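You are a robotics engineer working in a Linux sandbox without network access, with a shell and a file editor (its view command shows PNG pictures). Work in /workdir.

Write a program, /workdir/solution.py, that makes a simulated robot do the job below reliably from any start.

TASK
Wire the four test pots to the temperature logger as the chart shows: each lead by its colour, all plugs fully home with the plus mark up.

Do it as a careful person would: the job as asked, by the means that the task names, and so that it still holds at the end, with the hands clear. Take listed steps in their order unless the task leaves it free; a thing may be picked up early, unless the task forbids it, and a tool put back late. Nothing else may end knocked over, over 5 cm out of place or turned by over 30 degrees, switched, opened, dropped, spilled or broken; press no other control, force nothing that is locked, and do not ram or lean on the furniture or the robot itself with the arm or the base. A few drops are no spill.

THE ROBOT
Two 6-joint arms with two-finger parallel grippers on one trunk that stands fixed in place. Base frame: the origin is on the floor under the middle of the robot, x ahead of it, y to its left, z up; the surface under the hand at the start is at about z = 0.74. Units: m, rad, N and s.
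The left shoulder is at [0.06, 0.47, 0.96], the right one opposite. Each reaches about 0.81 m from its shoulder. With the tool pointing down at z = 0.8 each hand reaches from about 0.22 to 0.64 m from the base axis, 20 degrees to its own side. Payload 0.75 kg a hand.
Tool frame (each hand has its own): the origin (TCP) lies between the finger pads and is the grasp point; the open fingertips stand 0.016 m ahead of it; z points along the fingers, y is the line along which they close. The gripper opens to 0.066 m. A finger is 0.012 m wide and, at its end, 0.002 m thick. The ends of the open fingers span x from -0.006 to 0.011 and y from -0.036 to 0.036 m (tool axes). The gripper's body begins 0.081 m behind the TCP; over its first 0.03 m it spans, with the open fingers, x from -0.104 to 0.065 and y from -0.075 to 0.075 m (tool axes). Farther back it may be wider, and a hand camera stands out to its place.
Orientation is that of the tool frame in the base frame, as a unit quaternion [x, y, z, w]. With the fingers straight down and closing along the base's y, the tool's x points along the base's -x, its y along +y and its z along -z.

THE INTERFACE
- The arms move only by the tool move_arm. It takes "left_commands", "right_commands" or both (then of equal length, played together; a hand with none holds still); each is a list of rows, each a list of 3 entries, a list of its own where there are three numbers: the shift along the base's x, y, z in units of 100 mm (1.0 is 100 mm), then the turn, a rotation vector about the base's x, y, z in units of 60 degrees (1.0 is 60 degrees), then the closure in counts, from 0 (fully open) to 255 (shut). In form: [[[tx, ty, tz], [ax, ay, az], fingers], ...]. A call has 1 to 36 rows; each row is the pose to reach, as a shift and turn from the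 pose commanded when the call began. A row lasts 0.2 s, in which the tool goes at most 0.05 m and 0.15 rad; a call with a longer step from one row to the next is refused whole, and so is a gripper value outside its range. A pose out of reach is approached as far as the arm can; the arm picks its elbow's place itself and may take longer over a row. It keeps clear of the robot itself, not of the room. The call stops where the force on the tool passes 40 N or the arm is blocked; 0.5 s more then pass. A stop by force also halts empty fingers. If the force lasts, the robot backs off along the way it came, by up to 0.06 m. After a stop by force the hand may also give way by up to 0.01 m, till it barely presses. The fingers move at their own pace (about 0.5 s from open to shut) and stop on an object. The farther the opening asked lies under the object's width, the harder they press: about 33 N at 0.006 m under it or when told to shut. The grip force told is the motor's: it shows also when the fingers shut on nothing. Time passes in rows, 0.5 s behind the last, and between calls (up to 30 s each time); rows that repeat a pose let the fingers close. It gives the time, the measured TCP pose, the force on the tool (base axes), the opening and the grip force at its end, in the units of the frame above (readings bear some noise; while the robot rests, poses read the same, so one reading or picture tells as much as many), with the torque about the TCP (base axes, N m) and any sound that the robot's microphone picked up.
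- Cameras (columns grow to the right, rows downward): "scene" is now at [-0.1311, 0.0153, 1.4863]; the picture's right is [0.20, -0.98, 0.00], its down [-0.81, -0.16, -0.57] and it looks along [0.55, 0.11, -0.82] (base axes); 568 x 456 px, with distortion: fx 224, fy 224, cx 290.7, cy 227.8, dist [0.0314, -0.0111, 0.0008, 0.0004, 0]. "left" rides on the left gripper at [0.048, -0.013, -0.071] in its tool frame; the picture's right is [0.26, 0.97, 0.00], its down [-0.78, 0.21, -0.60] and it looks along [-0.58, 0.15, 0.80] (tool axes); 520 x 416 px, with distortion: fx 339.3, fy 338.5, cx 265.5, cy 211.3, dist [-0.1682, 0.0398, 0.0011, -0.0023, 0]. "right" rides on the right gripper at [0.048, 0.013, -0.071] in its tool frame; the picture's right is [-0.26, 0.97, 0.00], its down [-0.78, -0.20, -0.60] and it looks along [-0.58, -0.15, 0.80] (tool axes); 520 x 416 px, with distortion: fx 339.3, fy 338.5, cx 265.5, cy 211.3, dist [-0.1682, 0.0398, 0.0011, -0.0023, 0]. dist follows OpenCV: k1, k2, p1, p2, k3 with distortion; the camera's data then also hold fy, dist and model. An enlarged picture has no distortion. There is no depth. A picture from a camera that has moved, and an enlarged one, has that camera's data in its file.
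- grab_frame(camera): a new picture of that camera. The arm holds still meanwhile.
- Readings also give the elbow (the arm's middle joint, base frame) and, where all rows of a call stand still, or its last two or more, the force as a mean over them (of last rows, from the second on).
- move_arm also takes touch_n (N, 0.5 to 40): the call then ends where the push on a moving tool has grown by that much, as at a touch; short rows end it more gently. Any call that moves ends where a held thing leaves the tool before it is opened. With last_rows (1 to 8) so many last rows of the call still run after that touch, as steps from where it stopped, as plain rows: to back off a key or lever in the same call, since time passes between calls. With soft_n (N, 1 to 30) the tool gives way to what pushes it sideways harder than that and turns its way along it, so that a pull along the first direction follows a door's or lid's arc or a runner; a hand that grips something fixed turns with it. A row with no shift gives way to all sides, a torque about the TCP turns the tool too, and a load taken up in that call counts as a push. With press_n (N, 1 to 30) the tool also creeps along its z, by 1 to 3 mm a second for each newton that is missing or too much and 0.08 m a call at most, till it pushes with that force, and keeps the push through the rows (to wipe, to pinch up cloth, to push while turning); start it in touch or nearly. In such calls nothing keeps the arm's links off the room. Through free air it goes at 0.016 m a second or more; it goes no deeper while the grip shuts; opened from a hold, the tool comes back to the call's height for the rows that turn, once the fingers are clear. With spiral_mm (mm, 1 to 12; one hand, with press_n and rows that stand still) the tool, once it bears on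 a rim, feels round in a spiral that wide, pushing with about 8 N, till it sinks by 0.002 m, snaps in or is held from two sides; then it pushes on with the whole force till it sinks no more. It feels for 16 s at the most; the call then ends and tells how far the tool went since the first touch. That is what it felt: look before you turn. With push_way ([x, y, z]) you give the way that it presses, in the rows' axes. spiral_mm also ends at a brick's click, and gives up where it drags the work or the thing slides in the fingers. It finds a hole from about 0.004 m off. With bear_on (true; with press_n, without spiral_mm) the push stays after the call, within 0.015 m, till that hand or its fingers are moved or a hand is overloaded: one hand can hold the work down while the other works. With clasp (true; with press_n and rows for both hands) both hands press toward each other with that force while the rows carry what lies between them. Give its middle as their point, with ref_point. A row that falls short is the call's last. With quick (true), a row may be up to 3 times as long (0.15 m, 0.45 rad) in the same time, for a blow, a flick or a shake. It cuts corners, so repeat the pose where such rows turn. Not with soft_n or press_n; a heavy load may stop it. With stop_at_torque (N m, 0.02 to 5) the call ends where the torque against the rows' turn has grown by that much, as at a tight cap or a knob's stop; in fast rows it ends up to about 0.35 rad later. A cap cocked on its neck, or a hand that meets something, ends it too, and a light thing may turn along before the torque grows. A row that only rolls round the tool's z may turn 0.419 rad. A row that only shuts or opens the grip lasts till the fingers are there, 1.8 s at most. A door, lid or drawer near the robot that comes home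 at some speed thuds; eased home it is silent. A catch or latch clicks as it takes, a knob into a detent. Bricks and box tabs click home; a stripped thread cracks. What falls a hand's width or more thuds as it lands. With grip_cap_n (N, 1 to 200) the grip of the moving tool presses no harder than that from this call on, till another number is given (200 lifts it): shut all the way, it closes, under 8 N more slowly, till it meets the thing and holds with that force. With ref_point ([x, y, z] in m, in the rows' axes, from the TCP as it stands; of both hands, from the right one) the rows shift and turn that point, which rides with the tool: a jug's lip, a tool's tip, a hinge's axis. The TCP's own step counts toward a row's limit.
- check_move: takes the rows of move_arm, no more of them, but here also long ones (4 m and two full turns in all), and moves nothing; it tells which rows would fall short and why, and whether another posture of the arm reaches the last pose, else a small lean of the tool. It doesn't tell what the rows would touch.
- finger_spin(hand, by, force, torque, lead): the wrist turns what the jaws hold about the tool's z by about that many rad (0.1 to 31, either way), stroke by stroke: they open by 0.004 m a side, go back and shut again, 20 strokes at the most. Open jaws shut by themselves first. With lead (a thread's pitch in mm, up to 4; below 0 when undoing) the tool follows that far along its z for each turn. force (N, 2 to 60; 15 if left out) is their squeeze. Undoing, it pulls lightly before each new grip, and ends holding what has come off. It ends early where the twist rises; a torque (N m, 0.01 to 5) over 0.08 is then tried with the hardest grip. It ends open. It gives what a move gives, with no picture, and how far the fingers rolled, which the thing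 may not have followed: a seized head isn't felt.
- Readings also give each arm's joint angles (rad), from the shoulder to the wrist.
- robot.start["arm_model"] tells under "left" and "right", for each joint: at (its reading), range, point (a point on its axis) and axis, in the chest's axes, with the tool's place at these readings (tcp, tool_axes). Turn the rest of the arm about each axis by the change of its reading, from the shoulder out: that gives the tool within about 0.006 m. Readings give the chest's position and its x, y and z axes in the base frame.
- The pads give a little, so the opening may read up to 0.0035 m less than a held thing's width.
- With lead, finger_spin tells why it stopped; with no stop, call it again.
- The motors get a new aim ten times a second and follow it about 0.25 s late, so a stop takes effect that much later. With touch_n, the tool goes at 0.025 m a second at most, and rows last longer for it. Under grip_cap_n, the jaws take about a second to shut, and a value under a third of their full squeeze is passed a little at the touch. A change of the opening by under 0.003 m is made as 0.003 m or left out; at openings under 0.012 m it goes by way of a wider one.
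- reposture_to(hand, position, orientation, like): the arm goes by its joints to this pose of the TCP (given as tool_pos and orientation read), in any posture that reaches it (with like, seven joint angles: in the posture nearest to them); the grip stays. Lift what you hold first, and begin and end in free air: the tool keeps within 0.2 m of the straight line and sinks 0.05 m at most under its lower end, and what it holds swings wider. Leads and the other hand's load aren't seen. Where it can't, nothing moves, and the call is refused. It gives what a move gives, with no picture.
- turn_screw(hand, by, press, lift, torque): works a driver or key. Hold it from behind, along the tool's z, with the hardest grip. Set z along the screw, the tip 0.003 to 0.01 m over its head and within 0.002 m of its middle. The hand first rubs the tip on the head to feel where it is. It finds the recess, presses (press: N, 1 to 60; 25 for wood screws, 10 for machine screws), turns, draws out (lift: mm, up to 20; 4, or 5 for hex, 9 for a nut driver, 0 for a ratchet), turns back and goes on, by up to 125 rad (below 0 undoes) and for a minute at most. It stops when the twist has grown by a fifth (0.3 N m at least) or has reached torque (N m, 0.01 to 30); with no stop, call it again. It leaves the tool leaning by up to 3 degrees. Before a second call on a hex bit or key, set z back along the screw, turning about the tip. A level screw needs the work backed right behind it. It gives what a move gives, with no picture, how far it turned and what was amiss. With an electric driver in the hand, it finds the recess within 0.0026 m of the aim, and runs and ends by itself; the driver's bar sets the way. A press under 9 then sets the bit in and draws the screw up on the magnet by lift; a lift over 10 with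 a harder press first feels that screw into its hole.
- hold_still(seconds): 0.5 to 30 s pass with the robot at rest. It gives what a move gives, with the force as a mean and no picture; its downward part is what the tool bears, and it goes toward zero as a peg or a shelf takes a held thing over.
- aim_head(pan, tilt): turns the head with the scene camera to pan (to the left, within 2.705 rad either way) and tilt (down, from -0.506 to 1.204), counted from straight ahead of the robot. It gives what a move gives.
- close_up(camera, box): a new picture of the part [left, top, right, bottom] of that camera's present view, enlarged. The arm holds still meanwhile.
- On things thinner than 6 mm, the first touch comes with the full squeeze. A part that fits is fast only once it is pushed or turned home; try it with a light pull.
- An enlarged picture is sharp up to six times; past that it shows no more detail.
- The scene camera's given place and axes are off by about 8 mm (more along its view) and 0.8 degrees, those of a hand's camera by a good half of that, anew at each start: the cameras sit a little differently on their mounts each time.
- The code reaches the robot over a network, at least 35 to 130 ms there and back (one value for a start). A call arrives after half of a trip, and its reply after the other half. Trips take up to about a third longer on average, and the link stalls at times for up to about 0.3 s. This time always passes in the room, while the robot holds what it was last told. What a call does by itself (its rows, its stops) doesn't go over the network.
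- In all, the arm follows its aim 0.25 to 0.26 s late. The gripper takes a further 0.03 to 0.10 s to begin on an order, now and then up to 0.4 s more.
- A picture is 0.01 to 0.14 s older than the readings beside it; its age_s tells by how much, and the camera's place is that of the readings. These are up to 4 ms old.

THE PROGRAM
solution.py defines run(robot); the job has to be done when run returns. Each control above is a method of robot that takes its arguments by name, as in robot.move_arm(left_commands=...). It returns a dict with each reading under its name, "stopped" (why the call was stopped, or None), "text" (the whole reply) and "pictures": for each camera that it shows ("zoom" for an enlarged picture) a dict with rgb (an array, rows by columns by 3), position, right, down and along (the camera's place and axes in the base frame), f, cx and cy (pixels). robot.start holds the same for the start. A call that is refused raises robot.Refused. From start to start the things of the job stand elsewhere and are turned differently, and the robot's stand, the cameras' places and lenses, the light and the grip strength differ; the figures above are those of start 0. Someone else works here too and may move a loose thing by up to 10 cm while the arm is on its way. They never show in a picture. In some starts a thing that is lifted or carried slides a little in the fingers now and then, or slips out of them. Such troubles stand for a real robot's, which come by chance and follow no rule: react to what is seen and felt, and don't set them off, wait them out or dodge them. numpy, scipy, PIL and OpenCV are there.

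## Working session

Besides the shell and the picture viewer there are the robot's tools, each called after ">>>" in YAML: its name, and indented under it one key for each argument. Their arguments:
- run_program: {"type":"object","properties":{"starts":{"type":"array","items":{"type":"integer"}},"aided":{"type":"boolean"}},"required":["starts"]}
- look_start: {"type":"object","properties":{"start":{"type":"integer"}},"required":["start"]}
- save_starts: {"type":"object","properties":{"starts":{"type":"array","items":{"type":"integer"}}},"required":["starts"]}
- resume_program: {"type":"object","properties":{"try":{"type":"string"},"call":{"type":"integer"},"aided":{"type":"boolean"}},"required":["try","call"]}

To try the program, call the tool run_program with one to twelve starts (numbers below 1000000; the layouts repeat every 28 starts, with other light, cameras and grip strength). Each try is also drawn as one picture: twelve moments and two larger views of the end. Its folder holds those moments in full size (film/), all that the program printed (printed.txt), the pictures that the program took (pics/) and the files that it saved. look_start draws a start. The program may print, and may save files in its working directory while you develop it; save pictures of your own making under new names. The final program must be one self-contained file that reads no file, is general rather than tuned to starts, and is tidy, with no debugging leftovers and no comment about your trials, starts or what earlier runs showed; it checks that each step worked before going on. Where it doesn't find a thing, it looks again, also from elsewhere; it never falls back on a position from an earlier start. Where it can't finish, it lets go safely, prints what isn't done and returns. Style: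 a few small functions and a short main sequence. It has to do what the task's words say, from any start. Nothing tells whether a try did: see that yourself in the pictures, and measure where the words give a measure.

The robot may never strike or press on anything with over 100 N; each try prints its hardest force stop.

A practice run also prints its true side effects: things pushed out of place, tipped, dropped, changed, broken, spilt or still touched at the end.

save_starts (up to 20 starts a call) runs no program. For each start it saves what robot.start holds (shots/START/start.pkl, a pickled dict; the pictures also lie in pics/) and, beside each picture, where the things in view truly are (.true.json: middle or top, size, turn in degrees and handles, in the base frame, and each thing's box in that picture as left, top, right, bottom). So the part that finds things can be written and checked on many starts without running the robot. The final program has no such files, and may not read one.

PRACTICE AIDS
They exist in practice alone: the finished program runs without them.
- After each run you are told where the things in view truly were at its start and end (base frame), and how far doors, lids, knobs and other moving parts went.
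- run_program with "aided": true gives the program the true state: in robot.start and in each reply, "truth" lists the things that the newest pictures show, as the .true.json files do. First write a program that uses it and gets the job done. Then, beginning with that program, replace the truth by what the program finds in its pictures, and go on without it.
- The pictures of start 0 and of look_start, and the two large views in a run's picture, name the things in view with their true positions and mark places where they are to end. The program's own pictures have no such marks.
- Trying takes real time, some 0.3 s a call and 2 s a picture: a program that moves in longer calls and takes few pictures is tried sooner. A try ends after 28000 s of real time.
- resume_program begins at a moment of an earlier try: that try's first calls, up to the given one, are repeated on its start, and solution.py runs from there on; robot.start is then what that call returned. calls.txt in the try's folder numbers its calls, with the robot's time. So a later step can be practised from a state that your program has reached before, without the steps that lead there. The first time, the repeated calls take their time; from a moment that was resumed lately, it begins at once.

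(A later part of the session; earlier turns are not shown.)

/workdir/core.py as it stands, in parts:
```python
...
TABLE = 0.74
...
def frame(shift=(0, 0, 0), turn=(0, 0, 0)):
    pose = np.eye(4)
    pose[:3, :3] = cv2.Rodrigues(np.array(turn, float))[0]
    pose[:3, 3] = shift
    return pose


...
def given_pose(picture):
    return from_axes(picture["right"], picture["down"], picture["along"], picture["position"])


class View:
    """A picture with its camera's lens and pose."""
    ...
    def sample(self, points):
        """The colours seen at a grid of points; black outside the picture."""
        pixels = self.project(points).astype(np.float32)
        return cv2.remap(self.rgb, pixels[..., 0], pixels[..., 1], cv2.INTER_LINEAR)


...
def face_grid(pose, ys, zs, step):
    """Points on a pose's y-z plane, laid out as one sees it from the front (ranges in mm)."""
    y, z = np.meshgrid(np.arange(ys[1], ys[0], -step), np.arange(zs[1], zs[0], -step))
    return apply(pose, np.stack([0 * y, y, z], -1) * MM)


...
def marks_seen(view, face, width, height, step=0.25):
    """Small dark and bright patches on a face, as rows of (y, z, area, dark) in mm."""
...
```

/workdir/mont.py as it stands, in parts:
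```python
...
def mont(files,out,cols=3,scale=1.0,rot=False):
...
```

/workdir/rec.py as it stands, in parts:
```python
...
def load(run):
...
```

View /workdir/v/a.png

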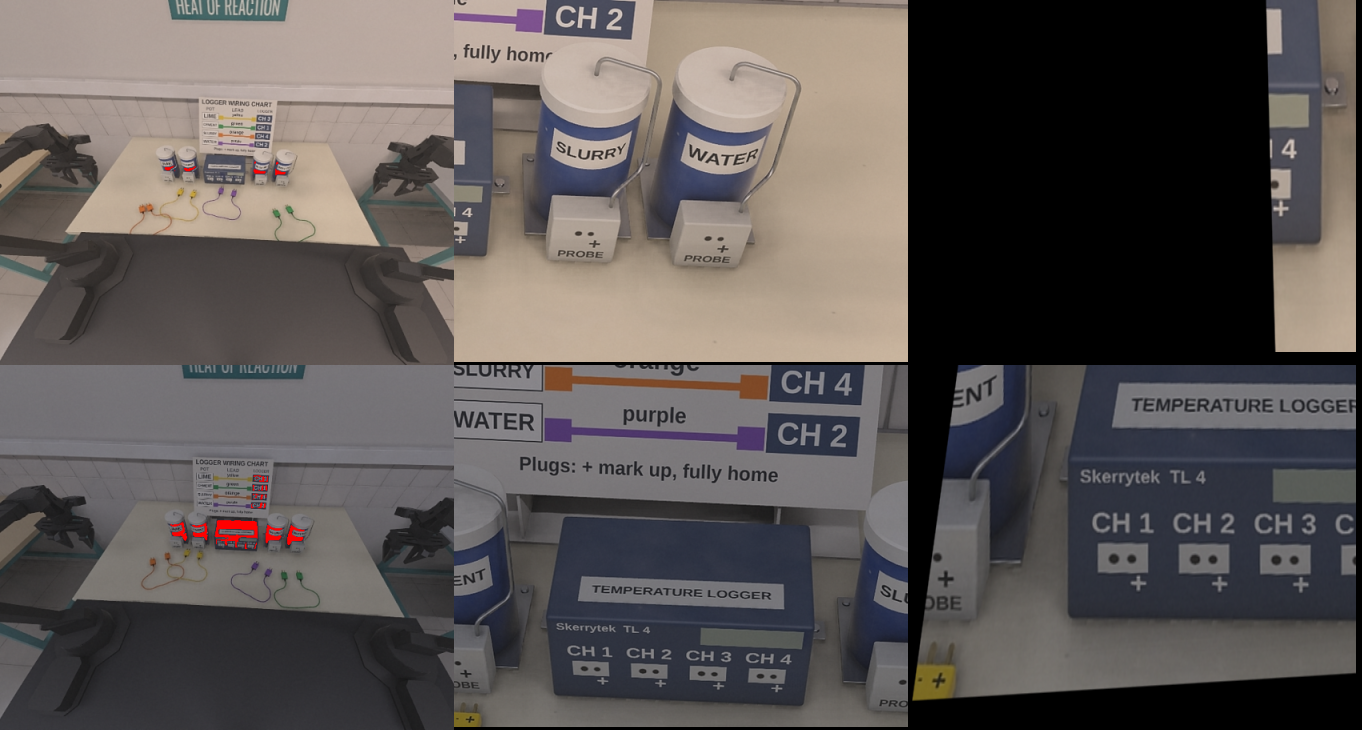

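```bash
cd /workdir; ls; cat core.py
```

```text
__pycache__
ba.py
ba2.py
col.py
core.py
dev.py
kin.py
meas.py
mont.py
pfit.py
pics
rec.py
runs
shots
solution.py
start0
t1.py
tips.py
v
"""Wires the four test pots to the temperature logger as the chart shows.

Plug and socket frames: x is the way of insertion, y left, z up; the origin lies
between the pins (holes) on the mating face, so both frames coincide when a plug is home.
"""
import itertools

import cv2
import numpy as np
from numpy.linalg import inv, norm
from scipy import ndimage
from scipy.optimize import least_squares

MM = 0.001
DEG = np.pi / 180
TABLE = 0.74

# Plugs: body size, marks on the top face; per colour its hue, hue range and least saturation.
BODY = np.array([34.3, 25.2, 12.7]) * MM
PIN = 14.5 * MM
PLUS, MINUS = np.array([[-8.7, -5.25, 6.35], [-8.5, 5.95, 6.35]]) * MM
COLOURS = {"orange": (22, 12, 0.45), "yellow": (49, 12, 0.40),
           "green": (131, 35, 0.20), "purple": (275, 28, 0.18)}

# Sockets: place along the row, and printed marks as (y, z, area, dark) in mm.
SOCKET_HEIGHT = 37.5 * MM
ROW = {"pot 1": 0.310, "pot 2": 0.195, "CH 1": 0.075, "CH 2": 0.025,
       "CH 3": -0.025, "CH 4": -0.075, "pot 3": -0.195, "pot 4": -0.310}
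HOLES = [(5.5, 0, 28, 1), (-5.5, 0, 21, 1)]
CHANNEL_MARKS = HOLES + [(-9.6, -14.9, 32, 0), (13.9, 21.8, 52, 0), (1.0, 21.8, 66, 0)]
POT_MARKS = HOLES + [(-10.2, -12.9, 36, 1), (17.6, -27.5, 28, 1), (9.3, -28, 33, 1),
                     (0.4, -28.2, 31, 1), (-8.6, -28.2, 36, 1), (-16.8, -28.2, 28, 1)]

# Hand: lowest fingertip corner (tool frame), and half the dead band that friction leaves in each joint.
FINGERTIP = np.array([0.0105, 0, 0.016])
FULL_GAP = 0.066
PLAY = np.array([3, 18, 9, 3.5, 3.5, 3.5]) * 1e-3


class Setback(Exception):
    """A step did not work out; it may be tried again."""


# ---------------------------------------------------------------- geometry

def frame(shift=(0, 0, 0), turn=(0, 0, 0)):
    pose = np.eye(4)
    pose[:3, :3] = cv2.Rodrigues(np.array(turn, float))[0]
    pose[:3, 3] = shift
    return pose


def apply(pose, points):
    return np.asarray(points, float) @ pose[:3, :3].T + pose[:3, 3]


def offset(start, end):
    """Shift and turn (base axes) that lead from one pose to another."""
    turn = end[:3, :3] @ start[:3, :3].T
    axis = np.array([turn[2, 1] - turn[1, 2], turn[0, 2] - turn[2, 0], turn[1, 0] - turn[0, 1]]) / 2
    angle = np.arctan2(norm(axis), (np.trace(turn) - 1) / 2)
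    return np.r_[end[:3, 3] - start[:3, 3], axis * angle / max(norm(axis), 1e-12)]


def yaw(pose):
    return np.arctan2(pose[1, 0], pose[0, 0])


def raised(pose, height):
    return frame((0, 0, height)) @ pose


def from_axes(x, y, z, origin):
    pose = frame(origin)
    u, _, v = np.linalg.svd(np.column_stack([x, y, z]))
    pose[:3, :3] = u @ v
    return pose


def refine(guess, misfit, doubt, start=None):
    """The pose near `guess` with the least misfit; `doubt` is the guess's error in mm and degrees."""
    unit = np.repeat(doubt, 6 // len(doubt)) * np.repeat([MM, DEG], 3)

    def pose(step):
        return guess @ frame(*np.split(step * unit, 2))

    def residuals(step):
        errors = misfit(pose(step))
        return np.r_[np.sign(errors) * np.sqrt(4 * np.log1p(errors ** 2 / 4)), step]

    first = np.zeros(6) if start is None else offset(np.eye(4), inv(guess) @ start) / unit
    return pose(least_squares(residuals, first, max_nfev=40).x)


# ---------------------------------------------------------------- pictures

def given_pose(picture):
    return from_axes(picture["right"], picture["down"], picture["along"], picture["position"])


class View:
    """A picture with its camera's lens and pose."""

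    def __init__(self, picture, pose):
        self.rgb = np.ascontiguousarray(picture["rgb"], np.uint8)
        self.focal = np.array([picture["f"], picture.get("fy", picture["f"])])
        self.centre = np.array([picture["cx"], picture["cy"]])
        self.dist = np.array(picture.get("dist", np.zeros(5)), float)
        self.pose = pose

    def project(self, points):
        local = apply(inv(self.pose), points)
        depth = np.maximum(local[..., 2], MM)
        x, y = np.clip(local[..., 0] / depth, -1.5, 1.5), np.clip(local[..., 1] / depth, -1.5, 1.5)
        k1, k2, p1, p2, k3 = self.dist
        r = x * x + y * y
        gain = 1 + r * (k1 + r * (k2 + r * k3))
        bent = [x * gain + 2 * p1 * x * y + p2 * (r + 2 * x * x),
                y * gain + 2 * p2 * x * y + p1 * (r + 2 * y * y)]
        return np.stack(bent, -1) * self.focal + self.centre

    def ray(self, pixel):
        flat = cv2.undistortPoints(((pixel - self.centre) / self.focal).reshape(1, 1, 2), np.eye(3), self.dist)
        return self.pose[:3, :3] @ np.r_[flat.ravel(), 1]

    def sample(self, points):
        """The colours seen at a grid of points; black outside the picture."""
        pixels = self.project(points).astype(np.float32)
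        return cv2.remap(self.rgb, pixels[..., 0], pixels[..., 1], cv2.INTER_LINEAR)


class Camera:
    def __init__(self, robot, name):
        self.robot, self.name = robot, name
        self.lens = robot.start["pictures"][name]
        self.fix = np.eye(4)

    def look(self):
        self.lens = self.robot.grab_frame(camera=self.name)["pictures"][self.name]
        return View(self.lens, given_pose(self.lens) @ self.fix)

    def zoom(self, point, times, pose=None):
        """An enlarged picture around a point; `pose` is the camera's, if it has moved."""
        whole = View(self.lens, given_pose(self.lens) @ self.fix if pose is None else pose)
        size = np.array(whole.rgb.shape[1::-1])
        corner = np.clip(whole.project(point) - size / times / 2, 0, size - size / times)
        box = [int(v) for v in np.r_[corner, corner + size / times]]
        picture = self.robot.close_up(camera=self.name, box=box)["pictures"]["zoom"]
        return View(picture, given_pose(picture) @ self.fix)


def face_grid(pose, ys, zs, step):
    """Points on a pose's y-z plane, laid out as one sees it from the front (ranges in mm)."""
    y, z = np.meshgrid(np.arange(ys[1], ys[0], -step), np.arange(zs[1], zs[0], -step))
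    return apply(pose, np.stack([0 * y, y, z], -1) * MM)


def disc(size):
    return cv2.getStructuringElement(cv2.MORPH_ELLIPSE, (int(size) | 1,) * 2)


def blobs(mask):
    """Label picture, then centre (column, row), area and size of each connected patch."""
    _, labels, stats, centres = cv2.connectedComponentsWithStats(mask.astype(np.uint8))
    return labels, centres[1:], stats[1:, 4], stats[1:, 2:4]


def hsv_of(rgb):
    return cv2.cvtColor(cv2.GaussianBlur(rgb.astype(np.float32) / 255, (0, 0), 0.8), cv2.COLOR_RGB2HSV)


def tinted(hsv, hue, spread, saturation):
    return (abs(hsv[..., 0] - hue) < spread) & (hsv[..., 1] > saturation) & (hsv[..., 2] > 0.15)


# ---------------------------------------------------------------- sockets

def marks_of(socket):
    """The marks on the face that bears this socket, its own holes first."""
    if socket.startswith("pot"):
        return np.array(POT_MARKS)
    channels = sorted((ROW[name] - ROW[socket] for name in ROW if name.startswith("CH")), key=abs)
    return np.vstack([np.array(CHANNEL_MARKS) + [y / MM, 0, 0, 0] for y in channels])


def marks_seen(view, face, width, height, step=0.25):
    """Small dark and bright patches on a face, as rows of (y, z, area, dark) in mm."""
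    red = view.sample(face_grid(face, (-width, width), (-height, height), step))[..., 0].astype(np.float32)
    red = cv2.GaussianBlur(red, (0, 0), 1)
    wide, narrow = (np.ones((int(size / step) | 1,) * 2, np.uint8) for size in (10, 6))
    ground, ink = cv2.morphologyEx(red, cv2.MORPH_OPEN, narrow), cv2.dilate(red, narrow)
    masks = [(2 * red > ground + ink) & (ink > 1.5 * ground), red < 0.66 * cv2.morphologyEx(red, cv2.MORPH_CLOSE, wide)]
    found = []
    for dark, mask in enumerate(masks):
        _, centres, areas, sizes = blobs(mask)
        found += [(*([width, height] - centre * step), area * step ** 2, dark)
                  for centre, area, size in zip(centres, areas, sizes)
                  if area * step ** 2 > 8 and size.max() * step < 16 and size.max() < 1.9 * size.min()]
    return np.array(found).reshape(-1, 4)


def match(model, seen, reach):
    """Pairs of model marks and seen marks of the same kind and size within `reach` mm."""
    apart = norm(model[:, None, :2] - seen[None, :, :2], axis=2)
    alike = (model[:, None, 3] == seen[None, :, 3]) & (abs(np.log(seen[None, :, 2] / model[:, None, 2])) < 0.45)
    apart = np.where(alike, apart, np.inf)
    good = apart.min(1, initial=np.inf) < reach
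    return np.flatnonzero(good), apart[good].argmin(1) if good.any() else []


def spot_holes(view, guess, model, reach):
    """Moves the guess onto the pair of holes around which most marks fit."""
    seen = marks_seen(view, guess, reach + abs(model[:, 0]).max() + 15, reach + 40)
    options = []
    for left, right in itertools.permutations(seen[seen[:, 3] == 1], 2):
        span, middle = left[:2] - right[:2], (left[:2] + right[:2]) / 2
        if 9 < span[0] < 13.5 and abs(span[1]) < 1.6 and left[2] > right[2] and norm(middle) < reach:
            turn = np.array([[span[0], span[1]], [-span[1], span[0]]]) / 11
            placed = np.c_[model[:, :2] @ turn + middle, model[:, 2] * np.linalg.det(turn), model[:, 3]]
            fits = match(placed, seen, 2.5 + 0.06 * norm(model[:, :2], axis=1))[0]
            if 0 in fits and 1 in fits:
                options.append((norm(middle) / 10 - len(fits), middle, span))
    if not options:
        raise Setback("the socket's holes are not in view")
    _, middle, span = min(options, key=lambda option: option[0])
    pose = guess @ frame((0, *middle * MM), (np.arctan2(span[1], span[0]), 0, 0))
    pose[:3, 3] += (pose[:3, 3] - view.pose[:3, 3]) * (11 / norm(span) - 1)
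    return pose


def find_socket(view, guess, socket, reach, doubt):
    """The socket's pose, and how many marks bear it out."""
    model = marks_of(socket)
    pose = spot_holes(view, guess, model, reach)
    pixel = view.focal[0] * MM / norm(pose[:3, 3] - view.pose[:3, 3])
    for slack in (0.06, 0.02, 0):
        seen = marks_seen(view, pose, abs(model[:, 0]).max() + 20, 45)
        known, found = match(model, seen, 1.0 + slack * (30 + norm(model[:, :2], axis=1)))
        if len(known) < 2:
            raise Setback("the socket's marks don't fit")
        points = np.c_[np.zeros(len(known)), model[known, :2]] * MM
        pixels = view.project(apply(pose, np.c_[np.zeros(len(known)), seen[found, :2]] * MM))
        noise = np.hypot(0.2, 0.06 * pixel)
        pose = refine(guess, lambda p: (view.project(apply(p, points)) - pixels).ravel() / noise, doubt, pose)
    return pose, len(known)


# ---------------------------------------------------------------- plugs

def rounded_body(radius=1.9 * MM):
    ways = np.array([way for way in itertools.product((0, 0.5, 1), repeat=3) if max(way) == 1])
    corner = BODY / 2 - radius + radius * ways / norm(ways, axis=1)[:, None]
    return np.vstack([corner * signs for signs in itertools.product((1, -1), repeat=3)]) - [BODY[0] / 2, 0, 0]


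SHELL = rounded_body()
MIDDLE = np.array([-BODY[0] / 2, 0, 0])


def outside(corners, pixels):
    """How far each pixel lies outside the convex outline of the corners."""
    hull = corners[cv2.convexHull(corners.astype(np.float32), returnPoints=False)[:, 0]]
    edges = np.roll(hull, -1, 0) - hull
    normals = np.c_[edges[:, 1], -edges[:, 0]] / np.maximum(norm(edges, axis=1), 1e-9)[:, None]
    return (pixels @ normals.T - (hull * normals).sum(1)).max(1)


def plug_patch(view, guess, colour, reach):
    """Mask of the plug-sized patch of this colour nearest to the guess."""
    middle = apply(guess, MIDDLE)
    pixel = view.focal[0] * MM / norm(middle - view.pose[:3, 3])
    mask = tinted(hsv_of(view.rgb), *COLOURS[colour])
    holes, _, areas, _ = blobs(~mask)
    filled = mask | np.isin(holes, 1 + np.flatnonzero(areas < 60 * pixel ** 2))
    labels, centres, areas, _ = blobs(cv2.morphologyEx(filled.astype(np.uint8), cv2.MORPH_OPEN, disc(5.5 * pixel)))
    apart = norm(centres - view.project(middle), axis=1) / pixel + np.where(areas > 200 * pixel ** 2, 0, np.inf)
    if apart.min(initial=np.inf) > reach:
        raise Setback(f"the {colour} plug is not in view")
    body = labels == 1 + apart.argmin()
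    return mask & (cv2.dilate(body.astype(np.uint8), disc(1.5 * pixel)) > 0), centres[apart.argmin()], pixel


def find_plug(view, guess, colour, reach, doubt):
    """The plug's pose from its outline and marks, and whether its plus mark is seen."""
    mask, centre, pixel = plug_patch(view, guess, colour, reach)
    outline = max(cv2.findContours(mask.astype(np.uint8), cv2.RETR_EXTERNAL, cv2.CHAIN_APPROX_NONE)[0], key=len)[:, 0]
    outline = outline[((outline > 1) & (outline < np.array(mask.shape[::-1]) - 2)).all(1)]
    outline = outline[::max(1, len(outline) // 150)].astype(float)
    _, spots, areas, _ = blobs(ndimage.binary_fill_holes(mask) & ~mask)
    spots = spots[(areas > 3 * pixel ** 2) & (areas < 50 * pixel ** 2)]
    noise = np.hypot(0.5, 0.08 * pixel)

    def misfit(pose, scale):
        return (outside(view.project(apply(pose, SHELL)), outline) + 0.5) / scale

    middle, ray = apply(guess, MIDDLE), view.ray(centre)
    pose = frame(view.pose[:3, 3] + ray * norm(middle - view.pose[:3, 3]) / norm(ray) - middle) @ guess
    for scale in (15 * noise, 4 * noise):
        pose = refine(guess, lambda p: misfit(p, scale), doubt, pose)
    plus = spots[norm(spots - view.project(apply(pose, PLUS)), axis=1) < 3 * pixel][:1]
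    pose = refine(guess, lambda p: np.r_[misfit(p, 1.5 * noise), (plus - view.project(apply(p, PLUS))).ravel() / noise],
                  doubt, pose)
    if np.mean(abs(misfit(pose, noise)) < 3) < 0.5:
        raise Setback(f"the {colour} plug's outline is unclear")
    return pose, len(plus) > 0


# ---------------------------------------------------------------- arms

def grasp(tilt, clearance=0.5 * MM):
    """The tool's pose in the frame of a plug that it holds by the sides, leaning forward by `tilt`."""
    return frame((-0.019, 0, clearance - BODY[2] / 2), (0, np.pi - tilt, 0)) @ frame(-FINGERTIP)


class Arm:
    def __init__(self, robot, side):
        self.robot, self.side = robot, side
        self.camera = Camera(robot, side)
        self.take(robot.start)
        model = robot.start["arm_model"][side]
        chest = from_axes(*robot.start["chest axes"], robot.start["chest position"])
        self.zero, self.range, points, axes = (np.delete(model[key], 2, 0) for key in ("at", "range", "point", "axis"))
        self.points, self.axes = apply(chest, points), axes @ chest[:3, :3].T
        self.tool = chest @ from_axes(*model["tool_axes"], model["tcp"])
        self.mount = inv(self.pose) @ given_pose(self.camera.lens)
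        self.lead = np.zeros(6)
        self.grip = 0

    def take(self, reply):
        *axis, w = reply[self.side + "_orientation"]
        turn = np.array(axis) * 2 * np.arctan2(norm(axis), w) / max(norm(axis), 1e-9)
        self.pose = frame(reply[self.side + "_tool_pos"], turn)
        self.joints = np.delete(reply[self.side + "_joint angles"], 2)
        self.gap = reply[self.side + "_finger_gap"]
        self.force = np.array(reply[self.side + "_force"])
        self.stopped = reply["stopped"]

    def forward(self, joints):
        """The tool's pose at these joint angles, and its Jacobian."""
        link, axes, points = np.eye(4), [], []
        for axis, point, angle in zip(self.axes, self.points, joints - self.zero):
            axes.append(link[:3, :3] @ axis)
            points.append(apply(link, point))
            turn = frame(turn=axis * angle)
            link = link @ frame(point - apply(turn, point)) @ turn
        pose = link @ self.tool
        return pose, np.vstack([np.cross(axes, pose[:3, 3] - np.array(points)).T, np.transpose(axes)])

    def solve(self, target, joints, count=6):
        """Joint angles for a pose; with count 3, for its position alone and with the wrist as it is."""
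        joints = joints.copy()
        for _ in range(40):
            pose, jacobian = self.forward(joints)
            error, jacobian = offset(pose, target)[:count], jacobian[:count, :count]
            step = np.linalg.solve(jacobian.T @ jacobian + 1e-4 * np.eye(count), jacobian.T @ error)
            joints[:count] += step / max(1, abs(step).max() / 0.4)
            joints[2] = max(joints[2], 0.3)
            if norm(error) < 2e-5:
                break
        return joints

    def posture(self, target, near=None):
        """Joint angles for a pose, with the wrist bent the way that keeps the forearm nearly unrolled."""
        near = self.joints if near is None else near
        joints = self.solve(target, near)
        options = [joints, np.r_[joints[:3], joints[3] + np.pi, -joints[4], joints[5] + np.pi]]
        for option in options:
            option[3:] = (option[3:] + np.pi) % (2 * np.pi) - np.pi
        return min(options, key=lambda q: abs(q[3]) + 0.3 * abs(q - near).sum() + 9 * (abs(q[5]) > 2.9))

    def send(self, path, leads, rest, free=True, **options):
        """Commands a joint path, each joint running ahead by its lead."""
        start = self.forward(self.joints + self.lead)[0]
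        steps = [offset(start, self.forward(joints + lead)[0]) for joints, lead in zip(path, leads)]
        rows = [[list(step[:3] * 10), list(step[3:] / (60 * DEG)), self.grip] for step in steps + steps[-1:] * rest]
        self.take(self.robot.move_arm(**{self.side + "_commands": rows}, **options))
        self.lead = path[-1] + leads[-1] - self.joints
        if self.stopped:
            self.lead = np.zeros(6)
        elif free:
            self.lead = np.clip(self.lead, -PLAY, PLAY)

    def move(self, *targets, pace=0.02, rest=0, **options):
        """Goes straight through the poses, taking up each joint's dead band where it reverses."""
        bias = frame(self.forward(self.joints)[0][:3, 3] - self.pose[:3, 3])
        path, leads = [self.joints], [self.lead]
        for target in targets:
            first, last = path[-1], self.posture(bias @ target, path[-1])
            start, end = self.forward(first)[0], self.forward(last)[0]
            way = offset(start, end)
            count = int(max(norm(way[:3]) / pace, norm(way[3:]) / 0.09, abs(last - first).max() / 0.15)) + 1
            for share in np.linspace(0, 1, count + 1)[1:]:
                joints = self.solve(frame(start[:3, 3] + share * way[:3]), first + share * (last - first), 3)
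                moving = abs(joints - path[-1]) > 0.7e-3
                leads.append(np.where(moving, np.sign(joints - path[-1]) * PLAY, np.clip(leads[-1], -PLAY, PLAY)))
                path.append(joints)
        for at in range(1, len(path), 32):
            self.send(path[at:at + 32], leads[at:at + 32], rest, **options)
            if self.stopped:
                raise Setback(f"the {self.side} arm was stopped: {self.stopped}")

    def settle(self, target, within=0.7 * MM, tries=4):
        """Corrects small errors until the readings show the pose."""
        for _ in range(tries):
            error = offset(self.pose, target)
            if norm(error[:3]) < within and norm(error[3:]) < DEG:
                break
            self.move(target, rest=1)

    def open_to(self, gap):
        self.grip = int(round(255 * (1 - gap / FULL_GAP)))
        self.send([self.joints], [self.lead], 0, free=False)

    def zoom(self, point, times):
        return self.camera.zoom(point, times, self.pose @ self.mount @ self.camera.fix)

    def calibrate(self, views):
        """Finds where the hand camera truly sits, from the corners of the open fingertips."""
        x, y = np.meshgrid(np.arange(-25, 28, 0.1), np.arange(12, 62, 0.1), indexing="ij")
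        sums, pulls = np.zeros((3, 3)), np.zeros(3)
        for side in (1, -1):
            grid = np.stack([x * MM, side * y * MM, np.full_like(x, FINGERTIP[2])], -1)
            shade = np.max([view.sample(apply(view.pose @ inv(self.mount), grid)).max(2) for view in views], 0)
            finger, ground = np.percentile(shade, [10, 80])
            dark = cv2.morphologyEx((shade < 0.6 * finger + 0.4 * ground).astype(np.uint8), cv2.MORPH_OPEN, disc(5))
            labels, _, areas, _ = blobs(dark)
            corner = np.argmax(np.where(labels == 1 + areas.argmax(), 0.83 * x - 0.56 * y, -np.inf))
            ray = grid.reshape(-1, 3)[corner] - self.mount[:3, 3]
            across = np.eye(3) - np.outer(ray, ray) / (ray @ ray)
            sums, pulls = sums + across, pulls + across @ (FINGERTIP + [0, side * FULL_GAP / 2, 0])
        shift = np.linalg.solve(sums, pulls) - self.mount[:3, 3]
        self.camera.fix = frame(self.mount[:3, :3].T @ shift)
        return shift


# ---------------------------------------------------------------- the bench

def find_row(eye):
    """The pose of the row of sockets, in the middle of the logger's front; levels the head camera by it."""
    whole = eye.look()
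    blue = cv2.morphologyEx(tinted(hsv_of(whole.rgb), 222, 22, 0.22).astype(np.uint8), cv2.MORPH_OPEN, disc(5))
    labels, centres, areas, _ = blobs(cv2.morphologyEx(blue, cv2.MORPH_CLOSE, disc(5)))
    for label in np.argsort(-areas)[:3]:
        ray = whole.ray(centres[label])
        middle = whole.pose[:3, 3] + ray * (TABLE + 0.08 - whole.pose[2, 3]) / ray[2]
        guess = frame((middle[0] - 0.03, middle[1] + ROW["CH 2"], TABLE + SOCKET_HEIGHT))
        view = eye.zoom(middle, 6)
        try:
            pose, count = find_socket(view, guess, "CH 2", 70, (40, 2))
        except Setback:
            continue
        if count >= 14:
            return pose @ frame((0, -ROW["CH 2"], 0))
    raise Setback("the logger is not in view")
```

```bash
cd /workdir; cat solution.py rec.py mont.py t1.py; ls runs; ls runs/007_start0 runs/007_start0/pics
```

```text
import sys; sys.path.insert(0,'/workdir')
from core import *
from rec import Rec
np.set_printoptions(precision=2,suppress=True,linewidth=200)
def show(T): v=offset(np.eye(4),T); return f'{v[:3]*1000} {v[3:]/DEG}'
def run(robot):
    main(Rec(robot))
def main(robot):
    arms={s:Arm(robot,s) for s in ('left','right')}
    eye=Camera(robot,'scene')
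    def mv(a,T,**k):
        a.move(T,**k); e=offset(T,a.pose); print('  ',a.side,'err',e[:3]*1000,e[3:]/DEG,'q',a.joints)
    park={s:frame((0.30,y,1.0))@frame(turn=(0,np.pi,0)) for s,y in (('left',0.56),('right',-0.50))}
    for s,a in arms.items():
        v0=View(a.camera.lens,given_pose(a.camera.lens))
        mv(a,park[s])
        print(s,'mount shift',a.calibrate([v0,a.camera.look()])*1000)
    robot.aim_head(pan=0.05,tilt=0.85)
    row=find_row(eye); print('row',show(row))
    for y in (0.35,0,-0.3): eye.zoom(np.array([0.42,y,0.75]),4.5)
    eye.zoom(np.array([0.75,row[1,3],0.93]),5)
    for s,names in (('left',['pot 1','pot 2','CH 1','CH 2']),('right',['pot 4','pot 3','CH 4','CH 3'])):
        a=arms[s]
        for n in names:
            guess=frame((row[0,3],row[1,3]+ROW[n],TABLE+SOCKET_HEIGHT))
            tilt=(25 if 'pot' in n else 33)*DEG
            T=guess@frame((-0.05,0,0.015))@grasp(tilt)
            mv(a,T,rest=1); mv(a,T,rest=1); mv(a,T,rest=1)
            v=a.zoom(guess[:3,3],1.7)
            try:
                p,c=find_socket(v,guess,n,40,(20,5)); print(n,c,show(inv(guess)@p))
            except Setback as e: print(n,e)
        mv(a,park[s])
"""development only: records every call and reply; replays them"""
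import pickle, numpy as np, cv2, time
class Rec:
    def __init__(s,robot):
        s._r=robot; s.start=robot.start; s.Refused=robot.Refused; s.f=open('rec.pkl','wb'); s._dump(('start',{},robot.start)); s.n=0; s.truth=robot.start.get('truth')
    def _dump(s,e):
        r=dict(e[2]); r['pictures']={k:{**v,'rgb':cv2.imencode('.png',v['rgb'])[1]} for k,v in r.get('pictures',{}).items()}
        pickle.dump((e[0],e[1],r),s.f); s.f.flush()
    def __getattr__(s,name):
        def call(**kw):
            r=getattr(s._r,name)(**kw); s.n+=1; s.last=r
            if r.get('truth'): s.truth=r['truth']
            s._dump((name,kw,r)); return r
        return call
def load(run):
    out=[]
    with open(f'/workdir/runs/{run}/rec.pkl','rb') as f:
        while True:
            try: e=pickle.load(f)
            except EOFError: break
            for v in e[2]['pictures'].values(): v['rgb']=cv2.imdecode(v['rgb'],1)
            out.append(e)
    return out
class Replay:
    class Refused(Exception): pass
    def __init__(s,run):
        s.log=load(run); s.start=s.log[0][2]; s.n=0; s.truth=s.start.get('truth')
    def __getattr__(s,name):
        def call(**kw):
            s.n+=1
            if s.n>=len(s.log): raise SystemExit('end of record')
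            e=s.log[s.n]
            if e[0]!=name: raise SystemExit(f'diverged at {s.n}: {name} for {e[0]}')
            s.last=e[2]
            if e[2].get('truth'): s.truth=e[2]['truth']
            return e[2]
        return call
import sys,cv2,numpy as np,os
def mont(files,out,cols=3,scale=1.0,rot=False):
    ims=[]
    for f in files:
        im=cv2.imread(f) if isinstance(f,str) else f
        if rot: im=im[::-1,::-1].copy()
        if scale!=1: im=cv2.resize(im,None,fx=scale,fy=scale,interpolation=cv2.INTER_AREA if scale<1 else cv2.INTER_CUBIC)
        if isinstance(f,str): cv2.putText(im,os.path.basename(f)[:-4],(3,14),0,0.5,(0,0,255),1)
        ims.append(im)
    h=max(i.shape[0] for i in ims); w=max(i.shape[1] for i in ims)
    rows=(len(ims)+cols-1)//cols
    M=np.zeros((rows*h,cols*w,3),np.uint8)
    for k,i in enumerate(ims):
        M[k//cols*h:k//cols*h+i.shape[0],k%cols*w:k%cols*w+i.shape[1]]=i
    cv2.imwrite(out,M)
if __name__=='__main__':
    a=sys.argv[1:]
    rot='-r' in a
    if rot: a.remove('-r')
    mont(a[3:],a[0],int(a[1]),float(a[2]),rot)
from core import *
import rec
from mont import mont
np.set_printoptions(precision=1,suppress=True,linewidth=200)
ims=[]
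for r in ('007_start0','007_start3'):
    log=rec.load(r)
    w=[e[2]['pictures']['scene'] for e in log if e[0]=='grab_frame' and 'scene' in e[2]['pictures']][0]
    z=[e[2]['pictures']['zoom'] for e in log if e[0]=='close_up'][0]
    whole=View(w,given_pose(w)); v=View(z,given_pose(z))
    m=tinted(hsv_of(whole.rgb), 222, 22, 0.22)
    im=whole.rgb.copy(); im[m]=255,0,0
    ims+=[im[...,::-1],v.rgb[...,::-1]]
    g=frame((0.53,0.09,0.7775))
    ims.append(v.sample(face_grid(g,(-140,140),(-110,110),0.5))[...,::-1])
    s=marks_seen(v,g,140,110); print(s[s[:,3]==1].T)
mont(ims,'v/a.png',3,0.8)
003_start0
004_start0
005_start0
006_start0
007_start0
007_start13
007_start24
007_start3
runs/007_start0:
calls.txt
film
film.png
pics
printed.txt
rec.pkl
solution.py

runs/007_start0/pics:
000_left.json
000_left.png
000_right.json
000_right.png
000_scene.json
000_scene.png
002_left.json
002_left.png
005_right.json
005_right.png
007_scene.json
007_scene.png
008_zoom.json
008_zoom.png
009_zoom.json
009_zoom.png
```

```bash
cd /workdir; python3 mont.py v/a.png 3 0.8 runs/007_start0/pics/007_scene.png runs/007_start13/pics/007_scene.png runs/007_start24/pics/007_scene.png runs/007_start3/pics/008_zoom.png runs/007_start13/pics/008_zoom.png runs/007_start24/pics/008_zoom.png; ls runs/007_start*/pics | grep zoom.png
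```

```text
008_zoom.png
009_zoom.png
008_zoom.png
009_zoom.png
010_zoom.png
008_zoom.png
009_zoom.png
010_zoom.png
008_zoom.png
009_zoom.png
010_zoom.png
```

View /workdir/v/a.png

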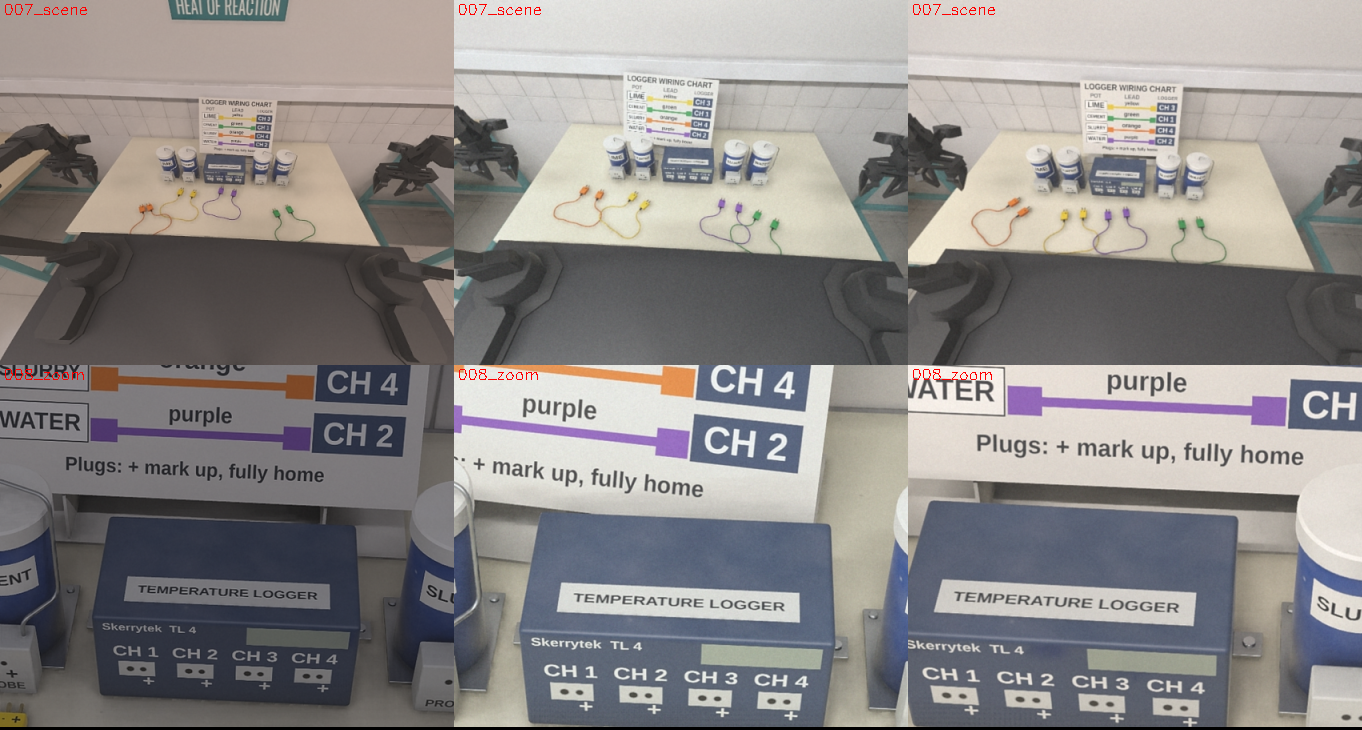

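```bash
cd /workdir; cat > t1.py <<'E'
from core import *
import rec,pickle
from mont import mont
np.set_printoptions(precision=1,suppress=True,linewidth=200)
def coarse(whole):
    x, y = np.meshgrid(np.arange(0.25, 0.95, 0.005), np.arange(-0.5, 0.5, 0.005), indexing="ij")
    rgb = whole.sample(np.stack([x, y, np.full_like(x,TABLE)], -1)) / whole.rgb.mean((0, 1))
    blue = np.clip((rgb[..., 2] - rgb[..., 0]) / (rgb.sum(2)+1e-3),0,0.15)
    box = cv2.blur(blue, (43, 17))
    score = np.roll(box,-8,0)+0.5*np.roll(box,-25,0) - np.roll(box,8,0)
    score[:8]=0; score[-25:]=0
    k=score.argmax()
    return x.flat[k],y.flat[k],score.max()
ims=[]
for r in ('007_start0','007_start3','007_start13','007_start24'):
    log=rec.load(r)
    w=[e[2]['pictures']['scene'] for e in log if e[0]=='grab_frame' and 'scene' in e[2]['pictures']][0]
    z=[e[2]['pictures']['zoom'] for e in log if e[0]=='close_up'][0]
    whole=View(w,given_pose(w)); v=View(z,given_pose(z))
    cx,cy,s=coarse(whole); print(r,cx,cy,s)
    if r=='007_start0': continue
    g=frame((cx,cy,0.7775))
    ims.append(v.sample(face_grid(g,(-130,130),(-50,70),0.4))[...,::-1])
    s=marks_seen(v,g,130,60); print(s[s[:,3]==1].T[:3]);  print(s[s[:,3]==0].T[:3])
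mont(ims,'v/a.png',2,1)
for k in range(28):
    st=pickle.load(open(f'shots/{k}/start.pkl','rb')); w=st['pictures']['scene']
    print(k,np.array(coarse(View(w,given_pose(w))))*1000,end='; ')
E
python3 t1.py
```

```text
007_start0 0.5800000000000003 -0.17999999999999972 0.08366948078353292
007_start3 0.5700000000000003 -0.24499999999999977 0.09268177161064334
[[ 93.   84.3 124.6  60.9]
 [ 53.7  49.9  38.1 -57.5]
 [ 40.8  41.2  12.2  29.6]]
[[ 98.   89.1  78.  124.5  72.4]
 [ 55.6  56.2  45.6  39.7  31.9]
 [ 56.9  46.1  10.3   8.5   8.8]]
007_start13 0.5900000000000003 -0.22499999999999976 0.08832431883431067
[]
[]
007_start24 0.4950000000000002 0.1600000000000006 0.08040476519202275
[[  39.6   32.6   22.2   13.6    5.5   -3.7  -12.8  -28.5  -37.3  -45.1  -56.1  -66.2  -75.1  -85.2  -93.6 -103.    76.7   41.    27.1   10.1   54.3   56.9    3.7  -15.4   62.2   50.5    9.    -2.8
   -44.3  -56.1  -97.8 -109.5]
 [  57.5   57.2   57.5   57.8   56.7   57.2   56.8   56.4   56.8   55.9   55.5   56.1   55.3   55.7   55.7   56.2    9.2    8.3    6.8    6.9    6.3  -17.9  -19.3  -25.9  -45.7  -46.   -47.   -47.3
   -48.1  -48.4  -49.4  -49.6]
 [   8.8   20.8   30.4   16.6   21.4   26.    23.8   26.1   27.8   24.6   17.9   30.2   26.2   30.4   29.7   35.2   16.4   27.4   62.2   56.    15.    25.2   24.2   13.1   30.2   21.9   30.2   22.4
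    30.1   21.9   30.8   22. ]]
[[  36.9   29.3    9.4    2.4   -8.6  -17.6  -23.1  -28.8  -32.8  -41.6  -50.2  -59.5  -66.3  -70.9  -77.8  -87.3  -96.7 -103.2   -3.2  -36.8 -102.6  -46.1   73.1   34.8   49.2   20.9   15.1    4.
    66.3   61.1   56.7   40.8   79.    70.7   57.    40.3   17.6    3.7  -12.9  -35.7  -49.5  -66.6  -88.9 -102.7 -119.9]
 [  57.5   57.5   57.9   57.3   57.4   57.1   56.7   57.5   56.3   56.5   56.7   56.7   56.9   55.7   56.5   56.4   56.    57.8   55.3   54.6   53.2   17.9    8.3    7.6    7.     8.7    6.3    7.1
     7.7    7.9    7.8    7.1    7.   -21.7  -21.9  -23.2  -22.9  -23.3  -23.9  -24.   -24.3  -24.9  -25.3  -25.6  -26.1]
 [  19.3   21.6    8.4   24.3   17.4   23.7   26.6   20.4   11.9   14.5   55.2   38.3   26.1   14.1   44.1   41.9   36.4    9.7    9.4    9.5   10.2   13.9   26.2   27.1   39.    21.1   22.1   27.
    24.2   12.6   13.1   25.4   18.9   68.8   79.4   50.9   69.    81.1   63.5   68.1   80.7   63.5   68.8   80.8   61.5]]
0 [580.  355.   78.1]; 1 [585.  305.   77.2]; 2 [540.   35.   60.9]; 3 [525.   20.   79.9]; 4 [ 595.  -240.    74.8]; 5 [575.  295.   67.3]; 6 [595.  315.   76.6]; 7 [610.  305.   78.3]; 8 [ 585.  -235.    75.3]; 9 [ 590.  -235.    78.2]; 10 [ 600.  -240.    71.3]; 11 [575.  120.   67.5]; 12 [ 595.  -230.    80.5]; 13 [545.   55.   67.3]; 14 [580.  300.   72.5]; 15 [545.   25.   62.9]; 16 [600.  310.   75.5]; 17 [570.  105.   77.4]; 18 [565.   45.   73.8]; 19 [ 585.  -225.    73.6]; 20 [585.  15.  68.]; 21 [ 595.  -235.    61.6]; 22 [600.  295.   82.5]; 23 [555.   35.   74.1]; 24 [495.  150.   79.6]; 25 [ 600.  -280.    82.7]; 26 [ 610.  -250.    71.2]; 27 [585.   10.   66.3]; 
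```

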